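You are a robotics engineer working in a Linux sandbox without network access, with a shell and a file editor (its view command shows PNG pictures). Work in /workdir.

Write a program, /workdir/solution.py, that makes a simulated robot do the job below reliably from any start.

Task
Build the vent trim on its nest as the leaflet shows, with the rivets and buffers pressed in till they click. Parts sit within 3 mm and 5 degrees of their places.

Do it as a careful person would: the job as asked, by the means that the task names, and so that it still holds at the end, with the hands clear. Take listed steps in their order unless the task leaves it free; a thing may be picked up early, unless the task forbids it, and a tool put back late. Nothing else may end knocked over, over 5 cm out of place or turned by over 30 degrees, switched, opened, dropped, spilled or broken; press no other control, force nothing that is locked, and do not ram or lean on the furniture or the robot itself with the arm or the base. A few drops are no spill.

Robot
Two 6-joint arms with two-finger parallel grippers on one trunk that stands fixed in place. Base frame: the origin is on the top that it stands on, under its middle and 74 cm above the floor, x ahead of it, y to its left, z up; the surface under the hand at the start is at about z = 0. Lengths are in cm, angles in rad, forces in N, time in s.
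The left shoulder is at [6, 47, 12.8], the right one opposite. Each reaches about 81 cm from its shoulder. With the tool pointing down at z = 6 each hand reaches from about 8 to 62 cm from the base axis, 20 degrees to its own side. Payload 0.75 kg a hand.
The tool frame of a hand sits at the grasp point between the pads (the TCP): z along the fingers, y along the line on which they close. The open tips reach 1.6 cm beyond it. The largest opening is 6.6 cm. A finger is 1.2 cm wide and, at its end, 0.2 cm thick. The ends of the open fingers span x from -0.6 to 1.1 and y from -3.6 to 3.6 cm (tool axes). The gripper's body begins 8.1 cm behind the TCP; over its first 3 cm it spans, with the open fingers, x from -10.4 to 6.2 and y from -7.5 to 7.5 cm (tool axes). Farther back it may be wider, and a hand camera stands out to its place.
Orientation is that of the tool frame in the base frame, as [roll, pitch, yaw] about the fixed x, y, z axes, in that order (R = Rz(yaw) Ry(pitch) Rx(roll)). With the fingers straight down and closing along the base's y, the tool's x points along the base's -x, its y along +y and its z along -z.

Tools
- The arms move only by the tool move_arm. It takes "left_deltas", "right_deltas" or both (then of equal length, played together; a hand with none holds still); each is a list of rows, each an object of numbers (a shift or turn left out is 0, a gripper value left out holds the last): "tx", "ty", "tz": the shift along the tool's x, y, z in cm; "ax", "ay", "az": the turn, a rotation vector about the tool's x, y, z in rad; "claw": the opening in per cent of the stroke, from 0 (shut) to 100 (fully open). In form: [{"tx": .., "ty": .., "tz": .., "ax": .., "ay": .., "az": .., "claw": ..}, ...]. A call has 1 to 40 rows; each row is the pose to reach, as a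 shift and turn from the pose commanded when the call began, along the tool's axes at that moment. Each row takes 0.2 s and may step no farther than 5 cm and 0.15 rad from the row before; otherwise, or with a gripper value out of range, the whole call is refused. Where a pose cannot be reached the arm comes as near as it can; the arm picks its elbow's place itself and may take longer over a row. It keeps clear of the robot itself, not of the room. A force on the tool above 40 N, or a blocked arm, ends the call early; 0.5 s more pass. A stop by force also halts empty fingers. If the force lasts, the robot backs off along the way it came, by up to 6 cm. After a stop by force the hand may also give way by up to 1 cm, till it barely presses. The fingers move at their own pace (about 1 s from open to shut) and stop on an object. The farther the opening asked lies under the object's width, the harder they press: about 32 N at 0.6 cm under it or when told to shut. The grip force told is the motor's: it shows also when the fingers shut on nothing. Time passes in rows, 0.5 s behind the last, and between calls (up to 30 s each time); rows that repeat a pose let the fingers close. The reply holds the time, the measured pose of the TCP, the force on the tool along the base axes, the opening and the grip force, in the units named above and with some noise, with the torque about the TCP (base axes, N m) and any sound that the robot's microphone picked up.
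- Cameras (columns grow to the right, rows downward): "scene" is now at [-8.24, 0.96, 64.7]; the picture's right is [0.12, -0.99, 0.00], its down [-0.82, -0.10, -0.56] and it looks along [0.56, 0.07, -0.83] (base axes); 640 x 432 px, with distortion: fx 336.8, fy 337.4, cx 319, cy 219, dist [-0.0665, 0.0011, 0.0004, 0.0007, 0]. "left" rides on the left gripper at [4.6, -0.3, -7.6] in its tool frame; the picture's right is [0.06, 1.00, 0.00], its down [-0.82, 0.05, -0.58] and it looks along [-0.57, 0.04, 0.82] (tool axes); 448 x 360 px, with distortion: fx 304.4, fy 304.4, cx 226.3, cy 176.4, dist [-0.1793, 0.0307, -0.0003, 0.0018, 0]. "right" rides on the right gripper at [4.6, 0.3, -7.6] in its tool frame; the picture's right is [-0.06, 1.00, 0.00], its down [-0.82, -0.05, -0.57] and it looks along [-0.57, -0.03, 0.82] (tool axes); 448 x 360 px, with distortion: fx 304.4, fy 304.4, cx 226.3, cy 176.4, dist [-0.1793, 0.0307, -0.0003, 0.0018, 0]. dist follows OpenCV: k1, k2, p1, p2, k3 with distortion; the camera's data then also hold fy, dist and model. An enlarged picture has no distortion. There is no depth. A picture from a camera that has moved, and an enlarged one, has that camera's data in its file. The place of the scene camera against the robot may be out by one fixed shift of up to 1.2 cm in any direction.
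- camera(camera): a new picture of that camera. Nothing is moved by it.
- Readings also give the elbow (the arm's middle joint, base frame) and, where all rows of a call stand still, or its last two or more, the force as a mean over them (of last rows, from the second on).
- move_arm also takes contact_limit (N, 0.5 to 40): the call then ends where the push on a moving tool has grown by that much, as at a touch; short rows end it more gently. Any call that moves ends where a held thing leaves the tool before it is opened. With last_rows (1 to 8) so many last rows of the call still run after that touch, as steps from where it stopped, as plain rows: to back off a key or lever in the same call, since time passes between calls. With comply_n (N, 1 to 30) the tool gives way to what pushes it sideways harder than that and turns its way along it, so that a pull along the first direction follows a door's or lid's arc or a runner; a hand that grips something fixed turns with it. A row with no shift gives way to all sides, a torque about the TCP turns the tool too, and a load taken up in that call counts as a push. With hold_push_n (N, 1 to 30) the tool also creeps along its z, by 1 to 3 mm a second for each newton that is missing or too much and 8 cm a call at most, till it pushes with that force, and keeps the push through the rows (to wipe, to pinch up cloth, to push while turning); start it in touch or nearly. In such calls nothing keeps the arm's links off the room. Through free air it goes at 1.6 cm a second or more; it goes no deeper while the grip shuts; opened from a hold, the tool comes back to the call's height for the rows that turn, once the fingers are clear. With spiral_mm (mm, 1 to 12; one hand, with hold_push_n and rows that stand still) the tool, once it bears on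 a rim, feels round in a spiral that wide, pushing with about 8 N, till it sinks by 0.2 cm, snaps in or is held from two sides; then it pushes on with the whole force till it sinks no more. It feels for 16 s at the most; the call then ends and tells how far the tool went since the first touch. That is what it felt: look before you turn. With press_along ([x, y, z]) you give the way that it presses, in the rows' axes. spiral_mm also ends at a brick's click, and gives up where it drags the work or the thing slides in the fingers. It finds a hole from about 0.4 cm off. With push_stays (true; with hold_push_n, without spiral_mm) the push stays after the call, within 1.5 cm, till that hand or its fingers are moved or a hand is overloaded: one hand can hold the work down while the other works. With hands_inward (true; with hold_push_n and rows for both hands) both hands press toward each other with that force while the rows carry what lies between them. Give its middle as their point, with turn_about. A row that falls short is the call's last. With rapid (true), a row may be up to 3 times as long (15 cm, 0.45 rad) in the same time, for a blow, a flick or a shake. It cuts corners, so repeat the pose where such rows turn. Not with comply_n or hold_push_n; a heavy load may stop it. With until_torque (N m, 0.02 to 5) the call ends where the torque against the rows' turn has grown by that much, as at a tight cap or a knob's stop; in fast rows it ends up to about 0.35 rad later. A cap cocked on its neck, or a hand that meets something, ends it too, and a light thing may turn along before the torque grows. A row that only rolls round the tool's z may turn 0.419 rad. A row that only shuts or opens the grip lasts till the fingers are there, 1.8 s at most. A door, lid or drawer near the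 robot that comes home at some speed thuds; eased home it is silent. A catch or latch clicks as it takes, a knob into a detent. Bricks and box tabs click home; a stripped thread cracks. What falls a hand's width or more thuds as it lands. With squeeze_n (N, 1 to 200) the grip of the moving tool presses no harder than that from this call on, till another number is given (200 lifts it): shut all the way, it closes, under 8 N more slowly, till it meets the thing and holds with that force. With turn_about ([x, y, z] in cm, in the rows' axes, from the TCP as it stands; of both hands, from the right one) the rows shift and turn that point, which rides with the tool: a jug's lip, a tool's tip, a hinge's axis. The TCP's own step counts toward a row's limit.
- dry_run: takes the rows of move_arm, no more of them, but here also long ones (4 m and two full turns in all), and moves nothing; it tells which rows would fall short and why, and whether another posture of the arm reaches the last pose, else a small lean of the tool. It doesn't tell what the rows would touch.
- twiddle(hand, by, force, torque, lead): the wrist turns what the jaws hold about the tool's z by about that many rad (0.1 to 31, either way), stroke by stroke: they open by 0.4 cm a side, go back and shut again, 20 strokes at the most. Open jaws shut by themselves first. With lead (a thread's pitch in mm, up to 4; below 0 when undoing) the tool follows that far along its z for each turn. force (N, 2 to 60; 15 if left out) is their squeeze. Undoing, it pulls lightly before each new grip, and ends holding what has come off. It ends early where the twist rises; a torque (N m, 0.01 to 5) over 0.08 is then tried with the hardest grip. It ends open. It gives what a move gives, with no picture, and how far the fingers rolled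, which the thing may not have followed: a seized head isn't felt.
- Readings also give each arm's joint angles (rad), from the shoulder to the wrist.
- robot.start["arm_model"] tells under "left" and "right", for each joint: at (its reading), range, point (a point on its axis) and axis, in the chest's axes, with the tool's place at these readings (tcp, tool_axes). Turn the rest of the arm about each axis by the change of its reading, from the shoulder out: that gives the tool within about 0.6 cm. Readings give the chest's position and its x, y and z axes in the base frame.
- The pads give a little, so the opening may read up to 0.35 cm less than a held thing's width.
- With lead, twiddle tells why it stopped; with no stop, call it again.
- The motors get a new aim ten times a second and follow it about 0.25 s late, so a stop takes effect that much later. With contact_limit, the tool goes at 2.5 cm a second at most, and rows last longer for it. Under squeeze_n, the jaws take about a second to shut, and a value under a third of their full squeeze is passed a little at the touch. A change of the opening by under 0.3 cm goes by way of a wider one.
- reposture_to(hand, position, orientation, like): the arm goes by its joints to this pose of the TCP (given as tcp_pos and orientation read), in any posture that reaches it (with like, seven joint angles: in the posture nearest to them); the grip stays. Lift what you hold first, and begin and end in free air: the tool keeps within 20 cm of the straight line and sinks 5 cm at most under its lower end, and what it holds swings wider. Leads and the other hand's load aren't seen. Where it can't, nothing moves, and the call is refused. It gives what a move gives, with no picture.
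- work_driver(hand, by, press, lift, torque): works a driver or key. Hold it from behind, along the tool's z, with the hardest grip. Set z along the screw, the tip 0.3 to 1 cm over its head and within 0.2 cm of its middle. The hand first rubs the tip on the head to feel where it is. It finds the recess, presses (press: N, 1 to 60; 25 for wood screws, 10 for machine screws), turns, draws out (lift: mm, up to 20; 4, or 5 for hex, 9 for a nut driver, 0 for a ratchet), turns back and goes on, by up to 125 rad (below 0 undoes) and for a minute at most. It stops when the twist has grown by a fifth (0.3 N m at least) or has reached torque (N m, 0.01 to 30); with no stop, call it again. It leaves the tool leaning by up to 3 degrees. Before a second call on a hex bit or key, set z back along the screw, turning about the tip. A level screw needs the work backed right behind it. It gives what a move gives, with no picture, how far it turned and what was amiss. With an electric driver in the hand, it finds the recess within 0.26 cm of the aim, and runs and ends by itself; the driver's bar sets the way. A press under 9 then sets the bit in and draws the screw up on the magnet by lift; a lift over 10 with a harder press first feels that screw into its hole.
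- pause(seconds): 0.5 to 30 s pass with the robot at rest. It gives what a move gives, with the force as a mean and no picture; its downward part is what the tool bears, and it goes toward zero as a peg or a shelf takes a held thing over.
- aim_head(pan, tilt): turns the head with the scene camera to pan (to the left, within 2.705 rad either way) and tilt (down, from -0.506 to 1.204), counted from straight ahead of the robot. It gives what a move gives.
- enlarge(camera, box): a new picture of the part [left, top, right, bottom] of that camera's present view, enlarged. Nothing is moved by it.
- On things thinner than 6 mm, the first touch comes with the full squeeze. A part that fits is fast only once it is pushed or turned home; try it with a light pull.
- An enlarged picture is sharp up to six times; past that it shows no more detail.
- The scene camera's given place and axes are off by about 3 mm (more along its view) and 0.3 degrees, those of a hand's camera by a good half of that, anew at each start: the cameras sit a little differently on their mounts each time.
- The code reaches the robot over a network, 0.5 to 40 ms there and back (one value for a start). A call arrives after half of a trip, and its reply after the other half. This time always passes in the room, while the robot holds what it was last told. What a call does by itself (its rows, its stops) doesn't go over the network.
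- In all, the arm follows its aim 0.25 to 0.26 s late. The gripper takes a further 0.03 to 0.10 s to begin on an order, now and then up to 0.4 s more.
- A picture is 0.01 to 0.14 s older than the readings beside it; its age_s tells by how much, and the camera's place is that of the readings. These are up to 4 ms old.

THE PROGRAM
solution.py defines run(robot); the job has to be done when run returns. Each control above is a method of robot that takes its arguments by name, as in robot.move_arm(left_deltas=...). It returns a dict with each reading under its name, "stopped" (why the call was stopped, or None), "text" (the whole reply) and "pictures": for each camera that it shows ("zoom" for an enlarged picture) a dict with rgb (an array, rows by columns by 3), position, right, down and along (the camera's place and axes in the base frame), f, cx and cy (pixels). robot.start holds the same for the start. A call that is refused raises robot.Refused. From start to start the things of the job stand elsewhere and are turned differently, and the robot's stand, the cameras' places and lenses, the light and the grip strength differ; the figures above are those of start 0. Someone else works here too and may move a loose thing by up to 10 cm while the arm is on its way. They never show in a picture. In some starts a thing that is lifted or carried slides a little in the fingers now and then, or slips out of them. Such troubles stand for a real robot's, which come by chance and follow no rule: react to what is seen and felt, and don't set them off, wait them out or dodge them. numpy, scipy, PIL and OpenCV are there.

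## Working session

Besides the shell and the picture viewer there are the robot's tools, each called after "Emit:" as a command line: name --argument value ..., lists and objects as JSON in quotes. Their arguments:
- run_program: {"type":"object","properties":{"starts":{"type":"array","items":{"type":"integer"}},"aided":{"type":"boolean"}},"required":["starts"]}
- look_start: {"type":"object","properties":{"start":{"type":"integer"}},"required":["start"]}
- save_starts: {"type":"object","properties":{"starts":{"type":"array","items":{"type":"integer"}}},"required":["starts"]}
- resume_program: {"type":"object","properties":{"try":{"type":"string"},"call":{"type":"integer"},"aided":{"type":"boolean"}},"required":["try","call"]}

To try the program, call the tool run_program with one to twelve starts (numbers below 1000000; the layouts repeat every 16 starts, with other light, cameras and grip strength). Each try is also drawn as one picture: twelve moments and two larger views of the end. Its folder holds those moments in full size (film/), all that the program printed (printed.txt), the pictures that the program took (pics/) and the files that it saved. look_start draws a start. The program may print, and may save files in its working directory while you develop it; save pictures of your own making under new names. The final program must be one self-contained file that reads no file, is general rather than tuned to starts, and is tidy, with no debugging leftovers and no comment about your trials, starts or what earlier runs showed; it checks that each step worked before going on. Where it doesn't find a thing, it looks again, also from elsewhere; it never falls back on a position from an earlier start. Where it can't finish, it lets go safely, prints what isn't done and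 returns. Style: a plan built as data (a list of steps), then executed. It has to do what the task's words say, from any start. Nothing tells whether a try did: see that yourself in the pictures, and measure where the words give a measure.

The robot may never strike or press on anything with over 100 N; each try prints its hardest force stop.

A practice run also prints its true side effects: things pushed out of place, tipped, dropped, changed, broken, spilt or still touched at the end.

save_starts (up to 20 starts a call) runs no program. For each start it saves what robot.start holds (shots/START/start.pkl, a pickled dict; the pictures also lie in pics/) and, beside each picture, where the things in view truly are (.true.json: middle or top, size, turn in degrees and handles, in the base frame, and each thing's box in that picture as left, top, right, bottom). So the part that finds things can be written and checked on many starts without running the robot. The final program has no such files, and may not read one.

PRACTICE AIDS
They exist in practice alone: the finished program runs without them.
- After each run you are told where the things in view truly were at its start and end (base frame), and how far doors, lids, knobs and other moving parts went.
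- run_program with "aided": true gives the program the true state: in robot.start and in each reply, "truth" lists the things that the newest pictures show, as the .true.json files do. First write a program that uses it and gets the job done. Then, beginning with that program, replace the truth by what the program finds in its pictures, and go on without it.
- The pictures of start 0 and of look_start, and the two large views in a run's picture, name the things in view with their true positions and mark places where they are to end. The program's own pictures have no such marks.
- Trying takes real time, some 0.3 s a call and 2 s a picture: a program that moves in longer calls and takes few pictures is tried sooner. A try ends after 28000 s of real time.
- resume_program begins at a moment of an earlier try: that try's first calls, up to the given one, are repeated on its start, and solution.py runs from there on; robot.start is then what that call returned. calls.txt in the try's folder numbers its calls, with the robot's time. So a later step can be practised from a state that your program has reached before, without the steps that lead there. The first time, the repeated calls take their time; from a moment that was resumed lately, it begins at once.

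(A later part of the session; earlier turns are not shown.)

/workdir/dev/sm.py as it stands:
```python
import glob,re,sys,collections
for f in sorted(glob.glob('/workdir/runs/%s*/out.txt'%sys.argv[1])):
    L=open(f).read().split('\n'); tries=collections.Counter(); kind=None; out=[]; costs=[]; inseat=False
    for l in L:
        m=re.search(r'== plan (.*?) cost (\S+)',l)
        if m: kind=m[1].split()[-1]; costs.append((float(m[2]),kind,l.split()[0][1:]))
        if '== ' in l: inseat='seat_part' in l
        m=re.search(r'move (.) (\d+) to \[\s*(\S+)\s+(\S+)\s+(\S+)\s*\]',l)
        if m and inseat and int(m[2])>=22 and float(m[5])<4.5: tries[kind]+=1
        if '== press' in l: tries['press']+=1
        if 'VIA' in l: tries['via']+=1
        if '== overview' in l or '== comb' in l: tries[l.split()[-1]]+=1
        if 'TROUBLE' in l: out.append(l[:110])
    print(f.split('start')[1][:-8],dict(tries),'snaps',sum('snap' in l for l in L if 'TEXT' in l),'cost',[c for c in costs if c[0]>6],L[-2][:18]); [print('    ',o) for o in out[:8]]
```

Emit:
run_program --starts '[192,194,196,198,202,204,205,206,207]' --aided true

```text
start 192: the program ran to its end; ended at 1209 s after 790 calls; force stops 0; side effects: none; picture: runs/033_start192/film.png
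truly, at the start (base frame, cm): trim carrier middle [26.3, 42.0, 0.9], turned 85.0 degrees; red rim middle [55.7, 39.4, 0.6], turned 116.0 degrees; closing bar middle [16.7, 15.0, 0.6], turned -178.0 degrees; short vane middle [34.8, -36.9, 0.8], turned 5.0 degrees; long vane middle [57.1, -32.1, 0.8], turned 144.0 degrees; long vane middle [15.4, -24.3, 0.8], turned 123.0 degrees; short vane middle [14.0, -6.3, 0.8], turned 114.0 degrees; push rivet middle [24.5, -18.6, 0.5], turned 179.0 degrees; push rivet middle [34.3, -19.0, 0.5], turned -125.0 degrees; push rivet middle [27.8, -31.3, 0.5], turned -48.0 degrees; push rivet middle [31.0, -23.5, 0.5], turned 47.0 degrees; push rivet middle [45.2, -16.2, 0.5], turned 43.0 degrees; push rivet middle [22.5, 1.3, 0.5], turned 91.0 degrees; rubber buffer middle [20.5, -37.5, 1.2], turned 62.0 degrees; rubber buffer middle [32.4, -28.9, 1.2], turned -20.0 degrees; rivet holder middle [42.0, -29.0, 0.8], turned -90.0 degrees
truly, at the end (base frame, cm): trim carrier middle [37.2, 1.0, 2.1], turned -90.0 degrees; red rim middle [35.8, 1.0, 3.0], turned -90.0 degrees; closing bar middle [40.9, 1.0, 3.0], turned -90.0 degrees; short vane middle [36.3, -5.0, 2.5], turned 90.0 degrees; long vane middle [35.8, -1.0, 2.5], turned 90.0 degrees; long vane middle [35.9, 3.1, 2.5], turned -90.0 degrees; short vane middle [36.3, 7.1, 2.5], turned -90.0 degrees; push rivet middle [40.4, -9.3, 2.8], turned -175.0 degrees; push rivet middle [30.8, -3.0, 2.8], turned 117.0 degrees; push rivet middle [41.0, -3.0, 2.8], turned -153.0 degrees; push rivet middle [40.4, 11.3, 2.8], turned -169.0 degrees; push rivet middle [41.0, 5.0, 2.8], turned -155.0 degrees; push rivet middle [30.8, 5.0, 2.8], turned -25.0 degrees; rubber buffer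 middle [43.6, -5.0, 2.5], turned -79.0 degrees; rubber buffer middle [43.6, 7.0, 2.5], turned 87.0 degrees; rivet holder middle [42.0, -29.0, 0.8], turned -90.0 degrees
buffer in a tab: the buffer is not where it should be

start 194: the program ran to its end; ended at 1251 s after 827 calls; force stops 0; side effects: none; picture: runs/033_start194/film.png
truly, at the start (base frame, cm): trim carrier middle [16.4, 26.0, 0.9], turned 28.0 degrees; red rim middle [41.4, 49.6, 0.6], turned -99.0 degrees; closing bar middle [11.1, 0.2, 0.6], turned -92.0 degrees; short vane middle [21.4, -14.1, 0.8], turned -108.0 degrees; long vane middle [25.9, -31.7, 0.8], turned 89.0 degrees; long vane middle [50.3, -35.5, 0.8], turned 30.0 degrees; short vane middle [22.4, -40.5, 0.8], turned 121.0 degrees; push rivet middle [23.5, -24.3, 0.5], turned 169.0 degrees; push rivet middle [45.6, -17.8, 0.5], turned -168.0 degrees; push rivet middle [13.0, -25.8, 0.5], turned -34.0 degrees; push rivet middle [47.0, -27.5, 0.5], turned -108.0 degrees; push rivet middle [46.9, -2.3, 0.5], turned 6.0 degrees; push rivet middle [36.5, -37.2, 0.5], turned -71.0 degrees; rubber buffer middle [42.9, -5.2, 1.2], turned -137.0 degrees; rubber buffer middle [38.8, -13.6, 0.7], turned 179.0 degrees; rivet holder middle [37.0, -24.0, 0.8], turned -90.0 degrees
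truly, at the end (base frame, cm): trim carrier middle [32.2, 6.0, 2.1], turned -90.0 degrees; red rim middle [30.8, 6.0, 3.0], turned -90.0 degrees; closing bar middle [36.0, 6.0, 3.0], turned -90.0 degrees; short vane middle [31.4, 12.0, 2.5], turned -90.0 degrees; long vane middle [30.8, 8.0, 2.5], turned -90.0 degrees; long vane middle [30.9, 4.0, 2.5], turned 90.0 degrees; short vane middle [31.4, 0.0, 2.5], turned -90.0 degrees; push rivet middle [35.4, -4.3, 2.8], turned 178.0 degrees; push rivet middle [25.8, 10.0, 2.8], turned 132.0 degrees; push rivet middle [36.0, 10.0, 2.8], turned 0.0 degrees; push rivet middle [25.8, 2.0, 2.8], turned 108.0 degrees; push rivet middle [35.4, 16.3, 2.8], turned 168.0 degrees; push rivet middle [36.0, 2.0, 2.8], turned 180.0 degrees; rubber buffer middle [38.6, 0.0, 2.5], turned -126.0 degrees; rubber buffer middle [38.6, 12.0, 2.5], turned 4.0 degrees; rivet holder middle [37.0, -24.0, 0.8], turned -90.0 degrees
carrier on the nest's pins: stopped in row 9 (left hand): the held thing left the tool; the commanded pose is now the measured one

start 196: the program ran to its end; ended at 1280 s after 824 calls; force stops 0; side effects: none; picture: runs/033_start196/film.png
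truly, at the start (base frame, cm): trim carrier middle [17.0, 28.2, 0.9], turned 161.0 degrees; red rim middle [43.5, 44.7, 0.6], turned 108.0 degrees; closing bar middle [18.0, -9.1, 0.6], turned -76.0 degrees; short vane middle [26.6, -32.5, 0.8], turned -96.0 degrees; long vane middle [13.2, -29.5, 0.8], turned 77.0 degrees; long vane middle [32.7, -49.0, 0.8], turned 68.0 degrees; short vane middle [61.0, -30.7, 0.8], turned -164.0 degrees; push rivet middle [29.7, -21.0, 0.5], turned -81.0 degrees; push rivet middle [18.0, -36.4, 0.5], turned -65.0 degrees; push rivet middle [17.1, -21.2, 0.5], turned 11.0 degrees; push rivet middle [34.6, -26.1, 0.5], turned 168.0 degrees; push rivet middle [48.6, -10.1, 0.5], turned -2.0 degrees; push rivet middle [49.6, 8.2, 0.5], turned 70.0 degrees; rubber buffer middle [49.9, -15.2, 1.2], turned -33.0 degrees; rubber buffer middle [53.7, -20.2, 1.2], turned -13.0 degrees; rivet holder middle [42.0, -29.0, 0.8], turned -90.0 degrees
truly, at the end (base frame, cm): trim carrier middle [37.2, 1.0, 2.1], turned -90.0 degrees; red rim middle [35.8, 0.9, 3.0], turned -90.0 degrees; closing bar middle [41.0, 1.0, 3.0], turned 90.0 degrees; short vane middle [36.3, 6.9, 2.5], turned 90.0 degrees; long vane middle [35.8, -1.0, 2.5], turned -90.0 degrees; long vane middle [35.8, 3.0, 2.5], turned -90.0 degrees; short vane middle [36.3, -5.0, 2.5], turned -90.0 degrees; push rivet middle [30.8, 5.0, 2.8], turned 98.0 degrees; push rivet middle [41.0, -3.0, 2.8], turned -162.0 degrees; push rivet middle [40.4, 11.3, 2.8], turned -174.0 degrees; push rivet middle [40.4, -9.3, 2.8], turned -153.0 degrees; push rivet middle [30.8, -3.0, 2.8], turned 84.0 degrees; push rivet middle [41.0, 5.0, 2.8], turned 176.0 degrees; rubber buffer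 middle [43.6, -5.0, 2.5], turned -118.0 degrees; rubber buffer middle [43.6, 7.0, 2.5], turned -55.0 degrees; rivet holder middle [42.0, -29.0, 0.8], turned -90.0 degrees
long vane in a middle pocket: the long vane is not where it should be
rivet in the closing bar: the rivet is not to be seen in the fingers

start 198: the program ran to its end; ended at 1306 s after 898 calls; force stops 0; side effects: none; picture: runs/033_start198/film.png
truly, at the start (base frame, cm): trim carrier middle [25.0, 41.3, 0.9], turned -99.0 degrees; red rim middle [51.4, 41.8, 0.6], turned 12.0 degrees; closing bar middle [20.3, 15.0, 0.6], turned -87.0 degrees; short vane middle [5.9, -10.3, 0.8], turned -105.0 degrees; long vane middle [25.7, -39.8, 0.8], turned 116.0 degrees; long vane middle [8.5, -28.8, 0.8], turned 41.0 degrees; short vane middle [60.4, -32.9, 0.8], turned -9.0 degrees; push rivet middle [48.4, -2.5, 0.5], turned -138.0 degrees; push rivet middle [27.0, -17.4, 0.5], turned 84.0 degrees; push rivet middle [53.8, -33.3, 0.5], turned -85.0 degrees; push rivet middle [21.2, -27.0, 0.5], turned -128.0 degrees; push rivet middle [49.4, -18.7, 0.5], turned -148.0 degrees; rubber buffer middle [22.3, -3.6, 1.2], turned 141.0 degrees; rubber buffer middle [22.2, -20.1, 1.2], turned 110.0 degrees; rivet holder middle [42.0, -29.0, 0.8], turned -90.0 degrees; leaflet middle [67.1, 6.1, 13.3], turned -94.0 degrees
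truly, at the end (base frame, cm): trim carrier middle [37.2, 1.0, 2.1], turned -90.0 degrees; red rim middle [51.4, 41.8, 0.6], turned 12.0 degrees; closing bar middle [20.3, 15.0, 0.6], turned -87.0 degrees; short vane middle [17.7, -12.5, 0.8], turned -180.0 degrees; long vane middle [35.9, 3.0, 2.5], turned -90.0 degrees; long vane middle [35.9, -1.0, 2.5], turned 90.0 degrees; short vane middle [36.4, 7.0, 2.5], turned -90.0 degrees; push rivet middle [48.4, -2.5, 0.5], turned -138.0 degrees; push rivet middle [27.0, -17.4, 0.5], turned 84.0 degrees; push rivet middle [53.8, -33.3, 0.5], turned -85.0 degrees; push rivet middle [21.2, -27.0, 0.5], turned -128.0 degrees; push rivet middle [49.9, -40.9, 0.5], turned 128.0 degrees; push rivet middle [49.4, -18.7, 0.5], turned -148.0 degrees; rubber buffer middle [22.3, -3.6, 1.2], turned 141.0 degrees; rubber buffer middle [22.2, -20.1, 1.2], turned 110.0 degrees; rivet holder middle [42.0, -29.0, 0.8], turned -90.0 degrees
carrier on the nest's pins: the carrier is not where it should be
short vane in an outer pocket: the short vane is not to be seen in the fingers
short vane in an outer pocket: the short vane is not where it should be
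short vane in an outer pocket: the short vane is not where it should be
short vane in an outer pocket: the short vane sits badly in the fingers
short vane in an outer pocket: no hand can bring the short vane to its place
short vane in an outer pocket: no hand can bring the short vane to its place
short vane in an outer pocket: the short vane is not where it should be
short vane in an outer pocket: no hand can bring the short vane to its place
short vane in an outer pocket: no hand can bring the short vane to its place
short vane in an outer pocket: no hand can bring the short vane to its place
short vane in an outer pocket: no hand can bring the short vane to its place
short vane in an outer pocket: no hand can bring the short vane to its place
short vane in an outer pocket: no hand can bring the short vane to its place
short vane in an outer pocket: no hand can bring the short vane to its place
short vane in an outer pocket: no hand can bring the short vane to its place
Not done: short vane in an outer pocket
Not done: rim on the carrier
Not done: closing bar on the carrier
Not done: rivet in the rim
Not done: rivet in the rim
Not done: rivet in the rim
Not done: rivet in the rim
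Not done: rivet in the closing bar
Not done: rivet in the closing bar
Not done: buffer in a tab
Not done: buffer in a tab

start 202: the program ran to its end; ended at 1254 s after 806 calls; force stops 0; side effects: none; picture: runs/033_start202/film.png
truly, at the start (base frame, cm): trim carrier middle [18.7, 31.1, 0.9], turned -5.0 degrees; red rim middle [45.1, 36.1, 0.6], turned -81.0 degrees; closing bar middle [13.8, 6.3, 0.6], turned -45.0 degrees; short vane middle [33.6, -37.2, 0.8], turned 175.0 degrees; long vane middle [50.5, -45.4, 0.8], turned 124.0 degrees; long vane middle [30.9, -24.3, 0.8], turned -115.0 degrees; short vane middle [26.1, -44.6, 0.8], turned 63.0 degrees; push rivet middle [60.0, -23.8, 0.5], turned -107.0 degrees; push rivet middle [28.8, -33.1, 0.5], turned -127.0 degrees; push rivet middle [43.8, -16.0, 0.5], turned 115.0 degrees; push rivet middle [50.3, -6.3, 0.5], turned -144.0 degrees; push rivet middle [18.8, -15.0, 0.5], turned -37.0 degrees; push rivet middle [29.7, -18.4, 0.5], turned 114.0 degrees; rubber buffer middle [51.6, 0.7, 0.7], turned -93.0 degrees; rubber buffer middle [60.6, -27.5, 1.2], turned 142.0 degrees; rivet holder middle [42.0, -29.0, 0.8], turned -90.0 degrees
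truly, at the end (base frame, cm): trim carrier middle [37.2, 1.0, 2.1], turned -90.0 degrees; red rim middle [35.9, 1.0, 3.0], turned -90.0 degrees; closing bar middle [41.0, 1.0, 3.0], turned 90.0 degrees; short vane middle [36.4, 7.0, 2.5], turned -90.0 degrees; long vane middle [35.9, -1.0, 2.5], turned -90.0 degrees; long vane middle [35.9, 3.0, 2.5], turned 90.0 degrees; short vane middle [36.4, -5.0, 2.5], turned -90.0 degrees; push rivet middle [30.8, 5.0, 2.8], turned 94.0 degrees; push rivet middle [30.8, -3.0, 2.8], turned 89.0 degrees; push rivet middle [40.4, 11.3, 2.8], turned -154.0 degrees; push rivet middle [41.0, -3.0, 2.8], turned -156.0 degrees; push rivet middle [41.0, 5.0, 2.8], turned -177.0 degrees; push rivet middle [40.4, -9.3, 2.8], turned -153.0 degrees; rubber buffer middle [43.6, 7.0, 2.5], turned -92.0 degrees; rubber buffer middle [43.6, -5.0, 2.5], turned 83.0 degrees; rivet holder middle [42.0, -29.0, 0.8], turned -90.0 degrees
short vane in an outer pocket: the short vane is not where it should be

start 204: the program ran to its end; ended at 1229 s after 819 calls; force stops 0; side effects: none; picture: runs/033_start204/film.png
truly, at the start (base frame, cm): trim carrier middle [24.7, 38.8, 0.9], turned 70.0 degrees; red rim middle [46.0, 38.4, 0.6], turned -86.0 degrees; closing bar middle [15.0, -16.8, 0.6], turned -102.0 degrees; short vane middle [7.0, -31.5, 0.8], turned -7.0 degrees; long vane middle [36.8, -45.2, 0.8], turned 34.0 degrees; long vane middle [22.9, -17.8, 0.8], turned 5.0 degrees; short vane middle [28.4, -18.7, 0.8], turned 23.0 degrees; push rivet middle [23.2, -4.9, 0.5], turned 58.0 degrees; push rivet middle [60.0, -26.2, 0.5], turned 111.0 degrees; push rivet middle [60.0, -31.4, 0.5], turned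 -145.0 degrees; push rivet middle [49.7, 13.3, 0.5], turned -114.0 degrees; push rivet middle [48.5, -17.2, 0.5], turned -100.0 degrees; rubber buffer middle [67.2, -33.1, 1.2], turned 137.0 degrees; rubber buffer middle [34.1, -32.9, 1.2], turned 158.0 degrees; rivet holder middle [42.0, -29.0, 0.8], turned -90.0 degrees; leaflet middle [62.6, 0.7, 13.3], turned -92.0 degrees
truly, at the end (base frame, cm): trim carrier middle [37.2, 1.0, 2.1], turned -90.0 degrees; red rim middle [35.9, 0.9, 3.0], turned -90.0 degrees; closing bar middle [41.0, 1.0, 3.0], turned 90.0 degrees; short vane middle [36.3, -5.0, 2.5], turned 90.0 degrees; long vane middle [35.8, -1.0, 2.5], turned -90.0 degrees; long vane middle [35.8, 2.9, 2.5], turned 90.0 degrees; short vane middle [36.3, 7.0, 2.5], turned 90.0 degrees; push rivet middle [40.4, -9.3, 2.8], turned -153.0 degrees; push rivet middle [41.0, -3.0, 2.8], turned -153.0 degrees; push rivet middle [30.8, 5.0, 2.8], turned 49.0 degrees; push rivet middle [41.0, 5.0, 2.8], turned -156.0 degrees; push rivet middle [40.4, 11.3, 2.8], turned -25.0 degrees; push rivet middle [30.8, -3.0, 2.8], turned 117.0 degrees; rubber buffer middle [43.6, 7.0, 2.5], turned 149.0 degrees; rubber buffer middle [43.6, -5.0, 2.5], turned 52.0 degrees; rivet holder middle [42.0, -29.0, 0.8], turned -90.0 degrees
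carrier on the nest's pins: the carrier is not to be seen in the fingers
rivet in the closing bar: the rivet sits badly in the fingers

start 205: the program ran to its end; ended at 1146 s after 761 calls; force stops 0; side effects: none; picture: runs/033_start205/film.png
truly, at the start (base frame, cm): trim carrier middle [12.8, 20.5, 0.9], turned 21.0 degrees; red rim middle [58.5, 21.5, 0.6], turned -15.0 degrees; closing bar middle [16.0, -3.7, 0.6], turned -172.0 degrees; short vane middle [15.5, -14.6, 0.8], turned 95.0 degrees; long vane middle [32.1, -39.8, 0.8], turned -34.0 degrees; long vane middle [31.3, -51.9, 0.8], turned 77.0 degrees; short vane middle [51.4, -53.3, 0.8], turned 19.0 degrees; push rivet middle [23.2, -20.8, 0.5], turned 21.0 degrees; push rivet middle [13.7, -22.7, 0.5], turned 100.0 degrees; push rivet middle [20.4, -32.8, 0.5], turned -152.0 degrees; push rivet middle [33.9, -58.2, 0.5], turned -135.0 degrees; push rivet middle [46.8, -5.7, 0.5], turned 20.0 degrees; push rivet middle [24.5, -29.2, 0.5], turned 94.0 degrees; rubber buffer middle [29.8, -30.4, 1.2], turned -8.0 degrees; rubber buffer middle [25.5, -43.6, 1.2], turned 65.0 degrees; rivet holder middle [42.0, -39.0, 0.8], turned -90.0 degrees
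truly, at the end (base frame, cm): trim carrier middle [37.2, -9.0, 2.1], turned -90.0 degrees; red rim middle [35.8, -9.1, 3.0], turned -90.0 degrees; closing bar middle [40.9, -9.0, 3.0], turned -90.0 degrees; short vane middle [36.3, -15.1, 2.5], turned 90.0 degrees; long vane middle [35.9, -7.0, 2.5], turned 90.0 degrees; long vane middle [35.8, -11.0, 2.5], turned -90.0 degrees; short vane middle [36.4, -3.0, 2.5], turned 90.0 degrees; push rivet middle [40.4, 1.3, 2.8], turned 100.0 degrees; push rivet middle [30.8, -13.0, 2.8], turned -176.0 degrees; push rivet middle [30.8, -5.0, 2.8], turned 78.0 degrees; push rivet middle [41.0, -5.0, 2.8], turned -162.0 degrees; push rivet middle [41.0, -13.0, 2.8], turned 119.0 degrees; push rivet middle [40.4, -19.3, 2.8], turned -153.0 degrees; rubber buffer middle [43.6, -15.0, 2.5], turned -143.0 degrees; rubber buffer middle [43.6, -3.0, 2.5], turned 155.0 degrees; rivet holder middle [42.0, -39.0, 0.8], turned -90.0 degrees
buffer in a tab: the buffer is not where it should be

start 206: the program ran to its end; ended at 1251 s after 801 calls; force stops 0; side effects: none; picture: runs/033_start206/film.png
truly, at the start (base frame, cm): trim carrier middle [5.0, 24.8, 0.9], turned 160.0 degrees; red rim middle [57.9, 29.7, 0.6], turned -85.0 degrees; closing bar middle [13.9, -1.6, 0.6], turned -89.0 degrees; short vane middle [48.5, -12.2, 0.8], turned 0.0 degrees; long vane middle [47.1, -37.0, 0.8], turned -167.0 degrees; long vane middle [4.2, -16.4, 0.8], turned -110.0 degrees; short vane middle [23.8, -46.9, 0.8], turned 35.0 degrees; push rivet middle [14.8, -21.0, 0.5], turned 157.0 degrees; push rivet middle [40.6, -52.7, 0.5], turned -96.0 degrees; push rivet middle [15.3, -38.6, 0.5], turned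 78.0 degrees; push rivet middle [21.3, -33.2, 0.5], turned -168.0 degrees; push rivet middle [32.7, -21.7, 1.4], turned 34.0 degrees; push rivet middle [44.4, -4.9, 0.5], turned 144.0 degrees; rubber buffer middle [59.4, -42.6, 1.2], turned 112.0 degrees; rubber buffer middle [34.6, -47.5, 1.2], turned 97.0 degrees; rivet holder middle [37.0, -34.0, 0.8], turned -90.0 degrees
truly, at the end (base frame, cm): trim carrier middle [32.2, -4.0, 2.1], turned -90.0 degrees; red rim middle [30.9, -4.0, 3.0], turned -90.0 degrees; closing bar middle [36.0, -4.1, 3.0], turned -90.0 degrees; short vane middle [31.4, 2.0, 2.5], turned -90.0 degrees; long vane middle [30.9, -2.0, 2.5], turned -90.0 degrees; long vane middle [30.9, -6.0, 2.5], turned -90.0 degrees; short vane middle [31.4, -10.0, 2.5], turned -90.0 degrees; push rivet middle [35.4, -14.3, 2.8], turned -153.0 degrees; push rivet middle [25.8, 0.0, 2.8], turned 101.0 degrees; push rivet middle [36.0, 0.0, 2.8], turned -154.0 degrees; push rivet middle [25.8, -8.0, 2.8], turned 79.0 degrees; push rivet middle [36.0, -8.0, 2.8], turned 71.0 degrees; push rivet middle [35.4, 6.3, 2.8], turned -27.0 degrees; rubber buffer middle [38.6, 2.0, 2.5], turned 78.0 degrees; rubber buffer middle [38.6, -10.0, 2.5], turned 4.0 degrees; rivet holder middle [37.0, -34.0, 0.8], turned -90.0 degrees
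rim on the carrier: stopped in row 8 (left hand): the held thing left the tool; the commanded pose is now the measured one

start 207: the program ran to its end; ended at 1057 s after 722 calls; force stops 0; side effects: none; picture: runs/033_start207/film.png
truly, at the start (base frame, cm): trim carrier middle [17.0, 19.6, 0.9], turned 76.0 degrees; red rim middle [41.2, 23.5, 0.6], turned -99.0 degrees; closing bar middle [15.5, -9.8, 0.6], turned -23.0 degrees; short vane middle [51.1, -13.8, 0.8], turned -175.0 degrees; long vane middle [60.4, -42.4, 0.8], turned 82.0 degrees; long vane middle [46.9, -59.4, 0.8], turned -70.0 degrees; short vane middle [26.2, -28.1, 0.8], turned 63.0 degrees; push rivet middle [27.1, -2.1, 1.1], turned -54.0 degrees; push rivet middle [36.9, -52.9, 0.5], turned 39.0 degrees; push rivet middle [31.1, -42.3, 0.5], turned 133.0 degrees; push rivet middle [9.5, -23.3, 0.5], turned 65.0 degrees; push rivet middle [33.8, -28.6, 0.5], turned 76.0 degrees; push rivet middle [19.3, -56.7, 0.5], turned 126.0 degrees; rubber buffer middle [11.9, -31.1, 1.2], turned -83.0 degrees; rubber buffer middle [52.0, -48.6, 1.2], turned -166.0 degrees; rivet holder middle [42.0, -39.0, 0.8], turned -90.0 degrees
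truly, at the end (base frame, cm): trim carrier middle [37.2, -9.0, 2.1], turned -90.0 degrees; red rim middle [35.9, -9.0, 3.0], turned -90.0 degrees; closing bar middle [40.9, -9.0, 3.0], turned 90.0 degrees; short vane middle [36.4, -15.0, 2.5], turned 90.0 degrees; long vane middle [35.8, -11.0, 2.5], turned 90.0 degrees; long vane middle [35.9, -7.0, 2.5], turned 90.0 degrees; short vane middle [36.4, -3.0, 2.5], turned -90.0 degrees; push rivet middle [40.4, -19.3, 2.8], turned 74.0 degrees; push rivet middle [40.4, 1.3, 2.8], turned 78.0 degrees; push rivet middle [30.8, -13.0, 2.8], turned 85.0 degrees; push rivet middle [41.0, -5.0, 2.8], turned -166.0 degrees; push rivet middle [30.8, -5.0, 2.8], turned 95.0 degrees; push rivet middle [41.0, -13.0, 2.8], turned -167.0 degrees; rubber buffer middle [43.6, -3.0, 2.5], turned 115.0 degrees; rubber buffer middle [43.6, -15.0, 2.5], turned -104.0 degrees; rivet holder middle [42.0, -39.0, 0.8], turned -90.0 degrees
```

```bash
cd /workdir/dev; python3 sm.py 033
```

```text
192 {'carrier': 1, 'vane': 4, 'rim': 1, 'bar': 1, 'rivet': 6, 'press': 8, 'via': 2, 'buffer': 2} snaps 8 cost [] [790 1209/1784] EN
     [669 1016/1533] TROUBLE the buffer is not where it should be
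194 {'carrier': 1, 'vane': 4, 'rim': 1, 'bar': 1, 'rivet': 6, 'press': 8, 'via': 3, 'buffer': 2} snaps 8 cost [] [827 1251/1818] EN
     [144 260/584] TROUBLE stopped in row 9 (left hand): the held thing left the tool; the commanded pose is now th
196 {'carrier': 1, 'vane': 4, 'rim': 1, 'bar': 1, 'rivet': 6, 'press': 8, 'via': 2, 'overview': 1, 'buffer': 2} snaps 8 cost [] [824 1280/1867] EN
     [170 303/622] TROUBLE the long vane is not where it should be
     [585 944/1436] TROUBLE the rivet is not to be seen in the fingers
198 {'carrier': 1, 'vane': 3, 'via': 4, 'overview': 7} snaps 0 cost [(9.6, 'vane', '301'), (9.6, 'vane', '330'), (9.5, 'vane', '354'), (14.9, 'vane', '445')] [898 1272/2276] EN
     [132 262/615] TROUBLE the carrier is not where it should be
     [253 439/851] TROUBLE the short vane is not to be seen in the fingers
     [263 454/866] TROUBLE the short vane is not where it should be
     [326 572/1002] TROUBLE the short vane is not where it should be
     [343 628/1107] TROUBLE the short vane sits badly in the fingers
     [374 678/1165] TROUBLE no hand can bring the short vane to its place
     [374 678/1170] TROUBLE no hand can bring the short vane to its place
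     [468 836/1441] TROUBLE the short vane is not where it should be
202 {'carrier': 1, 'vane': 5, 'rim': 1, 'bar': 1, 'rivet': 6, 'press': 8, 'via': 1, 'buffer': 2} snaps 8 cost [] [806 1254/1854] EN
     [294 504/906] TROUBLE the short vane is not where it should be
204 {'carrier': 1, 'vane': 4, 'rim': 1, 'bar': 1, 'rivet': 6, 'press': 8, 'via': 1, 'buffer': 2} snaps 8 cost [] [819 1229/1856] EN
     [164 315/713] TROUBLE the carrier is not to be seen in the fingers
     [603 939/1521] TROUBLE the rivet sits badly in the fingers
205 {'carrier': 1, 'vane': 4, 'rim': 1, 'bar': 1, 'rivet': 6, 'press': 8, 'buffer': 2, 'via': 1} snaps 8 cost [(7.2, 'rivet', '593')] [761 1146/1801] EN
     [684 1025/1659] TROUBLE the buffer is not where it should be
206 {'carrier': 1, 'vane': 4, 'rim': 1, 'bar': 1, 'rivet': 6, 'press': 8, 'via': 3, 'buffer': 2} snaps 8 cost [] [801 1251/1881] EN
     [308 526/915] TROUBLE stopped in row 8 (left hand): the held thing left the tool; the commanded pose is now th
207 {'carrier': 1, 'vane': 4, 'rim': 1, 'bar': 1, 'rivet': 6, 'press': 8, 'buffer': 2} snaps 8 cost [] [722 1057/1632] EN
```

```bash
cd /workdir; ls; ls runs/033_start198; sed -n 1,200p runs/033_start198/out.txt | cut -c1-220 | grep -n "" | sed -n 1,200p | tail -120
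```

```text
dev
pics
runs
shots
solution.py
start0
calls.txt
dbg.pkl
film
film.png
mo
out.txt
ov
pics
printed.txt
snap
solution.py
81:[73 127/217]    see r closing bar8 sup 0.93 seen 48 chi 0.2 d [ 0.09 -0.01 -0.11] [19.4  15.67  0.  ] tilt 0.0 yaw 3.2 | err [-0.9   0.67 -0.06] tilt 0
82:[73 127/217]    see r nest0 sup 0.73 seen 112 chi 1.2 d [-0.01 -0.16 -0.06] [35.93  1.69 -0.  ] tilt 0.0 yaw -89.8 
83:[73 127/217]    see r closing bar8 sup 0.90 seen 32 chi 0.4 d [ 0.03 -0.   -0.08] [19.41 15.66  0.  ] tilt 0.0 yaw 3.2 | err [-0.89  0.66 -0.06] tilt 0
84:[73 127/217]    see r rivet holder2 sup 0.76 seen 65 chi 0.4 d [ 0.04  0.01 -0.01] [ 41.29 -28.28   0.  ] tilt 0.0 yaw 90.2 | err [-0.71  0.72 -0.01] tilt 0
85:[73 127/218]    see r rivet holder2 sup 0.89 seen 58 chi 1.9 d [-0.05 -0.05 -0.01] [ 41.28 -28.28   0.  ] tilt 0.0 yaw 90.2 | err [-0.72  0.72 -0.01] tilt 0
86:[73 127/218]    see r long vane6 sup 0.72 seen 23 chi 0.1 d [ 0.01  0.   -0.02] [ 25.05 -39.15  -0.  ] tilt 0.0 yaw 115.8 | err [-0.65  0.65 -0.06] tilt 0
87:[73 127/218]    see r nest0 sup 0.81 seen 68 chi 0.6 d [ 0.04 -0.01 -0.01] [35.93  1.69 -0.  ] tilt 0.0 yaw -89.8 
88:[73 127/218]    see r rivet holder2 sup 0.87 seen 59 chi 1.4 d [ 1.44 -0.21 -0.28] [ 41.26 -28.28   0.  ] tilt 0.0 yaw 90.2 | err [-0.74  0.72 -0.01] tilt 0
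89:[73 127/219]    see r closing bar8 sup 0.94 seen 48 chi 0.7 d [-0.14 -0.19 -0.13] [19.4  15.67  0.  ] tilt 0.0 yaw 3.2 | err [-0.9   0.67 -0.06] tilt 0
90:[73 127/219]    see r nest0 sup 0.73 seen 112 chi 1.3 d [-0.01 -0.2  -0.07] [35.93  1.69 -0.  ] tilt 0.0 yaw -89.8 
91:[73 127/219]    see r closing bar8 sup 0.91 seen 31 chi 0.5 d [ 0.09  0.03 -0.08] [19.41 15.66  0.  ] tilt 0.0 yaw 3.2 | err [-0.89  0.66 -0.06] tilt 0
92:[73 127/219]    see r rivet holder2 sup 0.75 seen 64 chi 1.3 d [0.08 0.05 0.  ] [ 41.28 -28.28   0.  ] tilt 0.0 yaw 90.2 | err [-0.72  0.72 -0.01] tilt 0
93:[73 127/219]    see r rivet holder2 sup 0.90 seen 58 chi 1.4 d [-0.07 -0.02 -0.03] [ 41.28 -28.28   0.  ] tilt 0.0 yaw 90.2 | err [-0.72  0.72 -0.01] tilt 0
94:[73 127/220]    see r long vane6 sup 0.72 seen 23 chi 0.1 d [ 0.    0.01 -0.02] [ 25.04 -39.14  -0.  ] tilt 0.0 yaw 115.8 | err [-0.66  0.66 -0.06] tilt 0
95:[73 127/220]    see r nest0 sup 0.81 seen 68 chi 0.4 d [ 0.03 -0.01 -0.02] [35.93  1.69 -0.  ] tilt 0.0 yaw -89.8 
96:[73 127/220]    see r rivet holder2 sup 0.99 seen 28 chi 0.2 d [ 0.   -0.01  0.02] [ 41.28 -28.28   0.  ] tilt 0.0 yaw 90.2 | err [-0.72  0.72 -0.01] tilt 0
97:[74 132/223]    sync r moved [ 0.02  0.04 -0.01] 4.9s sag [ 1. -0. -0. -0.  1.  1.]
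98:[75 139/227]   move r 28 to [ 27.   -45.31  24.  ] lean -14 miss [ 0.02 -0.01 -0.13] 4.8 mrad F [ 0.4  0.1 -0.7] w 6.6
99:[75 139/227] == scan
100:[85 139/240]   patch [56.46  9.06] w 113.5 []
101:[86 139/249]   ADOPT rivet ['s'] 0.74 [ 19.85 -25.96   0.68] tilt 77.4 yaw 146.9 | err [-0.78  0.66  0.03] tilt 77
102:[86 139/252]   patch [ 20.11 -25.68] w 20.2 ['rivet']
103:[87 139/258]   patch [  0.85 -36.81] w 18.4 []
104:[88 139/267]   ADOPT rivet ['s'] 0.67 [ 26.83 -16.76   0.68] tilt 77.4 yaw -7.8 | err [-0.84  0.73  0.03] tilt 77
105:[88 139/271]   patch [ 26.65 -16.32] w 16.8 ['rivet']
106:[89 139/281]   ADOPT rivet ['s'] 0.72 [ 49.74 -39.74   0.7 ] tilt 76.5 yaw 35.8 | err [-0.71  0.76  0.03] tilt 77
107:[89 139/285]   patch [ 49.07 -40.  ] w 16.0 ['rivet']
108:[90 139/296]   ADOPT rivet ['s'] 0.65 [47.03 -1.17  0.68] tilt 77.4 yaw 129.5 | err [-0.94  0.8   0.03] tilt 77
109:[90 139/300]   patch [48.34 -1.76] w 15.7 ['rivet']
110:[91 139/311]   ADOPT rivet ['s'] 0.58 [ 48.23 -17.39   0.68] tilt 77.4 yaw 121.5 | err [-0.81  0.73  0.03] tilt 77
111:[91 139/317]   patch [ 48.33 -17.61] w 14.4 ['rivet']
112:[92 139/336]   ADOPT rivet ['s'] 0.57 [ 52.35 -32.64   0.68] tilt 77.4 yaw -169.5 | err [-0.78  0.79  0.03] tilt 77
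113:[92 139/345]   patch [ 52.59 -32.2 ] w 14.1 ['rivet']
114:[93 139/358]   ADOPT buffer ['s'] 0.95 [ 21.4  -19.47   1.1 ] tilt 0.0 yaw 13.3 | err [-0.8   0.63 -0.05] tilt 0
115:[93 139/370]   patch [ 21.55 -19.2 ] w 12.9 ['buffer']
116:[94 139/383]   ADOPT buffer ['s'] 0.95 [21.41 -2.97  1.1 ] tilt 0.0 yaw 13.1 | err [-0.89  0.63 -0.05] tilt 0
117:[94 139/391]   patch [21.53 -3.01] w 10.8 ['buffer']
118:[94 139/391] == inspect
119:[95 176/393]    sync r moved [-0.01 -0.02  0.02] 37.0s sag [ 0. -0. -1. -0.  1. -0.]
120:[96 179/394]   move r 11 to [ 52.04 -44.09   6.9 ] lean -17 miss [0.07 0.03 0.1 ] 4.7 mrad F [-5.   1.  -0.9] w 6.6
121:[98 179/405]   ADOPT rivet ['r', 's'] 0.78 [ 49.82 -39.71   0.68] tilt 77.4 yaw 36.7 | err [-0.63  0.78  0.03] tilt 77
122:[98 179/405]   MAKE_OUT rivet [ 49.74 -39.74   0.  ] 2.0 found
123:[98 179/405] == inspect
124:[99 182/406]    sync r moved [-0.03  0.05  0.06] 3.2s sag [ 0. -0.  1. -0. -1. -1.]
125:[100 184/407]   move r 5 to [ 54.65 -36.99   6.9 ] lean -17 miss [ 0.23 -0.09  0.06] 5.6 mrad F [2.5 0.3 0.3] w 6.6
126:[102 184/419]   ADOPT rivet ['r', 's'] 0.74 [ 52.45 -32.62   0.69] tilt 77.4 yaw -171.4 | err [-0.68  0.78  0.03] tilt 77
127:[102 184/419]   MAKE_OUT rivet [ 52.35 -32.64   0.  ] 2.0 found
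128:[102 184/419] == inspect
129:[103 188/421]    sync r moved [-0.02  0.02  0.01] 3.8s sag [ 0. -1.  1.  1. -0.  0.]
130:[104 190/422]   move r 8 to [ 51.36 -21.8    6.46] lean -17 miss [ 0.01 -0.01  0.06] 3.9 mrad F [-1.9  0.3 -0.9] w 6.6
131:[106 190/498]   ADOPT rivet ['r', 's'] 0.72 [ 48.15 -17.3    0.64] tilt 76.7 yaw 124.9 | err [-0.86  0.84 -0.02] tilt 77
132:[106 190/498]   MAKE_OUT rivet [ 48.23 -17.39   0.  ] 2.0 found
133:[106 190/498] == inspect
134:[107 210/504]    sync r moved [0.07 0.08 0.13] 19.4s sag [-0. -0.  0.  1. -1. -1.]
135:[108 212/506]   move r 7 to [50.15 -5.58  6.46] lean -17 miss [ 0.09 -0.04  0.15] 1.2 mrad F [0.  0.3 0. ] w 6.6
136:[110 212/528]   ADOPT rivet ['r', 's'] 0.72 [47.05 -1.14  0.68] tilt 77.4 yaw 130.7 | err [-0.9   0.84  0.03] tilt 77
137:[110 212/528]   MAKE_OUT rivet [47.02 -1.16  0.  ] 2.0 found
138:[110 212/528] == inspect
139:[111 218/531]    sync r moved [-0.    0.04  0.24] 6.3s sag [ 0. -0.  1.  0. -1. -0.]
140:[112 222/533]   move r 12 to [ 23.96 -29.26   6.59] lean -17 miss [-0.07 -0.03 -0.14] 3.3 mrad F [ 0.   0.8 -1.1] w 6.6
141:[114 222/554]   ADOPT rivet ['r', 's'] 0.76 [ 19.83 -25.97   0.68] tilt 77.4 yaw 146.3 | err [-0.8   0.65  0.03] tilt 77
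142:[114 222/554]   MAKE_OUT rivet [ 19.84 -25.96   0.  ] 2.0 found
143:[114 222/554] == inspect
144:[115 228/557]    sync r moved [ 0.03  0.03 -0.02] 6.3s sag [-0. -0. -1.  0.  1.  1.]
145:[116 230/558]   move r 6 to [ 30.94 -20.05   6.59] lean -17 miss [-0.15 -0.12  0.02] 2.9 mrad F [-1.8 -1.2  0. ] w 6.6
146:[118 230/576]   ADOPT rivet ['r', 's'] 0.70 [ 26.88 -16.83   0.68] tilt 77.4 yaw -9.1 | err [-0.8   0.68  0.03] tilt 77
147:[118 230/576]   MAKE_OUT rivet [ 26.82 -16.75   0.  ] 2.0 found
148:[118 230/576] == inspect
149:[119 236/579]    sync r moved [ 0.05  0.08 -0.  ] 6.0s sag [-0.  1. -1.  0.  0.  0.]
150:[120 238/580]   move r 4 to [ 25.01 -22.34   5.9 ] lean -17 miss [ 0.21 -0.01 -0.14] 4.7 mrad F [ 1.4  1.6 -0.5] w 6.6
151:[122 238/590]   ADOPT buffer ['r', 's'] 0.95 [ 21.39 -19.46   1.1 ] tilt 0.0 yaw 13.9 | err [-0.81  0.64 -0.05] tilt 0
152:[122 238/590]   MAKE_OUT buffer [ 21.4  -19.47   0.  ] 2.0 found
153:[122 238/590] == inspect
154:[123 242/593]    sync r moved [-0.02  0.02 -0.01] 3.9s sag [ 1. -1.  0.  0.  1.  0.]
155:[124 246/594]   move r 13 to [25.69 -4.96  5.79] lean -17 miss [ 0.08  0.01 -0.16] 1.9 mrad F [ 0.7  0.5 -1.1] w 6.6
156:[126 246/603]   ADOPT buffer ['r', 's'] 0.92 [21.38 -2.99  1.1 ] tilt 0.1 yaw 10.4 | err [-0.92  0.61 -0.05] tilt 0
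157:[126 246/603]   MAKE_OUT buffer [21.4  -2.97  0.  ] 2.0 found
158:[126 246/603] ===== carrier on the nest's pins
159:[126 246/603] == plan carrier cost 0.9 left w 2.3 lean 10 at [23.99 41.99 -0.  ] tilt 0.0 yaw -98.9 
160:[126 246/603] == pick
161:[127 249/604]    sync r moved [0.   0.06 0.02] 3.8s sag [ 0. -1.  0.  0.  0.  1.]
162:[128 254/607]   move r 17 to [ 27.  -45.3  24. ] lean -14 miss [ 0.11 -0.04 -0.1 ] 3.7 mrad F [ 0.6  0.3 -0.7] w 6.6
163:[129 254/607]    sync l moved [-0.06  0.01  0.02] 0.8s sag [-1. -0.  0.  0. -1. -1.]
164:[130 256/608]   grip l (3.6999999999999997,) w 3.68 F 0.0
165:[131 262/611]   move l 25 to [27.8  41.4   3.84] lean 10 miss [0.11 0.17 0.12] 2.6 mrad F [ 0.8  0.9 -0.6] w 3.68
166:[132 262/613]    MISS left carrier sup 0.07 seen 81 | err [-0.11 -6.91 -0.  ] tilt 0
167:[132 262/614]    MISS left carrier sup 0.13 seen 78 | err [-0.11 -6.91 -0.  ] tilt 0
168:[132 262/615]    MISS left carrier sup 0.16 seen 73 | err [-0.11 -6.91 -0.  ] tilt 0
169:[132 262/615]   examined carrier 0.13 [23.99 41.99 -0.  ] tilt 0.0 yaw -98.9 | err [-0.11 -6.91 -0.  ] tilt 0
170:[132 262/615] TROUBLE the carrier is not where it should be
171:[132 262/615] == recover
172:[133 265/616]   move l 6 to [27.91 41.54  7.46] lean 10 miss [0.01 0.18 0.08] 2.1 mrad F [-1.5  0.9 -0.3] w 3.68
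173:[133 265/616] ===== carrier on the nest's pins
174:[133 265/616] == inspect
175:[134 265/617]    sync l moved [-0.05  0.01  0.01] 0.8s sag [-1.  1.  1. -1. -2. -2.]
176:[135 268/619]   move l 9 to [23.2  44.65 29.29] lean 29 miss [0.01 0.17 0.14] 10.3 mrad F [1.7 1.4 1.3] w 6.6
177:[137 268/652]   ADOPT carrier ['l', 's'] 0.80 [23.04 49.5   0.1 ] tilt 0.1 yaw -99.7 | err [-1.06  0.6   0.1 ] tilt 0
178:[137 268/652]   MAKE_OUT carrier [23.99 41.99  0.  ] 4.0 found
179:[137 268/652] == plan carrier cost 0.8 left w 2.3 lean 10 at [23.04 49.5   0.1 ] tilt 0.1 yaw -99.7 
180:[137 268/652] == pick
181:[138 282/658]    sync l moved [-0.04  0.06 -0.09] 13.9s sag [-1. -0.  1. -1. -1. -1.]
182:[139 283/658]   grip l (3.6999999999999997,) w 3.68 F 0.1
183:[140 286/660]   move l 10 to [26.84 48.85  3.94] lean 10 miss [0.09 0.25 0.17] 4.1 mrad F [0.5 1.6 0.5] w 3.68
184:[141 286/661]    see l carrier26 sup 0.76 seen 82 chi 2.4 d [0.02 0.06 0.01] [23.05 49.52  0.1 ] tilt 0.1 yaw -99.7 | err [-1.05  0.63  0.1 ] tilt 0
185:[141 286/661]   examined carrier 0.76 [23.05 49.52  0.1 ] tilt 0.1 yaw -99.7 | err [-1.05  0.63  0.1 ] tilt 0
186:[142 288/662]   move l 4 to [26.85 48.88  2.24] lean 10 miss [0.2  0.22 0.17] 6.2 mrad F [ 1.3 -0.2  0.1] w 3.0
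187:[143 288/663]    see l carrier26 sup 0.79 seen 65 chi 0.9 d [ 0.01  0.02 -0.  ] [23.06 49.53  0.1 ] tilt 0.1 yaw -99.6 | err [-1.04  0.63  0.1 ] tilt 0
188:[143 288/663]   examined carrier 0.79 [23.06 49.53  0.1 ] tilt 0.1 yaw -99.6 | err [-1.04  0.63  0.1 ] tilt 0
189:[144 290/664]   move l 4 to [26.85 48.89  0.44] lean 10 miss [-0.03  0.14  0.14] 1.9 mrad F [-0.1  0.2  0.6] w 3.0
190:[145 292/665]   move l 3 to [26.85 48.89  0.44] lean 10 miss [-0.04  0.08 -0.  ] 2.8 mrad F [ 2.9 -0.7 -1.8] w 3.0
191:[146 292/666]    see l carrier26 sup 0.77 seen 49 chi 0.5 d [-0.    0.01 -0.  ] [23.06 49.54  0.1 ] tilt 0.1 yaw -99.6 | err [-1.04  0.64  0.1 ] tilt 0
192:[146 292/666]   examined carrier 0.77 [23.06 49.54  0.1 ] tilt 0.1 yaw -99.6 | err [-1.04  0.64  0.1 ] tilt 0
193:[147 293/666]   grip l (0.0,) w 2.28 F 32.7
194:[148 295/669]   move l 6 to [26.84 48.96  3.94] lean 10 miss [-0.12  0.02 -0.12] 8.9 mrad F [ 0.8 -0.3 -5.2] w 2.28
195:[149 295/670]    see l carrier26 sup 0.61 seen 46 chi 1.0 d [-0.    0.02 -0.04] [22.93 49.62  3.43] tilt 0.1 yaw -100.0 | err [-1.07  0.62  0.43] tilt 5
196:[149 295/671]    see l carrier26 sup 0.63 seen 47 chi 1.0 d [ 0.    0.05 -0.17] [22.94 49.65  3.29] tilt 0.6 yaw -99.9 | err [-1.06  0.64  0.29] tilt 5
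197:[149 295/671]    see l carrier26 sup 0.72 seen 49 chi 9.8 d [ 0.06  0.18 -0.59] [22.99 49.78  2.87] tilt 3.8 yaw -100.2 | err [-1.06  0.76 -0.13] tilt 5
198:[149 295/671]   examined carrier 0.72 [22.99 49.78  2.87] tilt 3.8 yaw -100.2 | err [-1.06  0.76 -0.13] tilt 5
199:[149 295/671] == seat_part
200:[150 296/672]    sync l moved [-0.01  0.03  0.03] 1.5s sag [-4.  1.  2. -2. -3. -3.]
```

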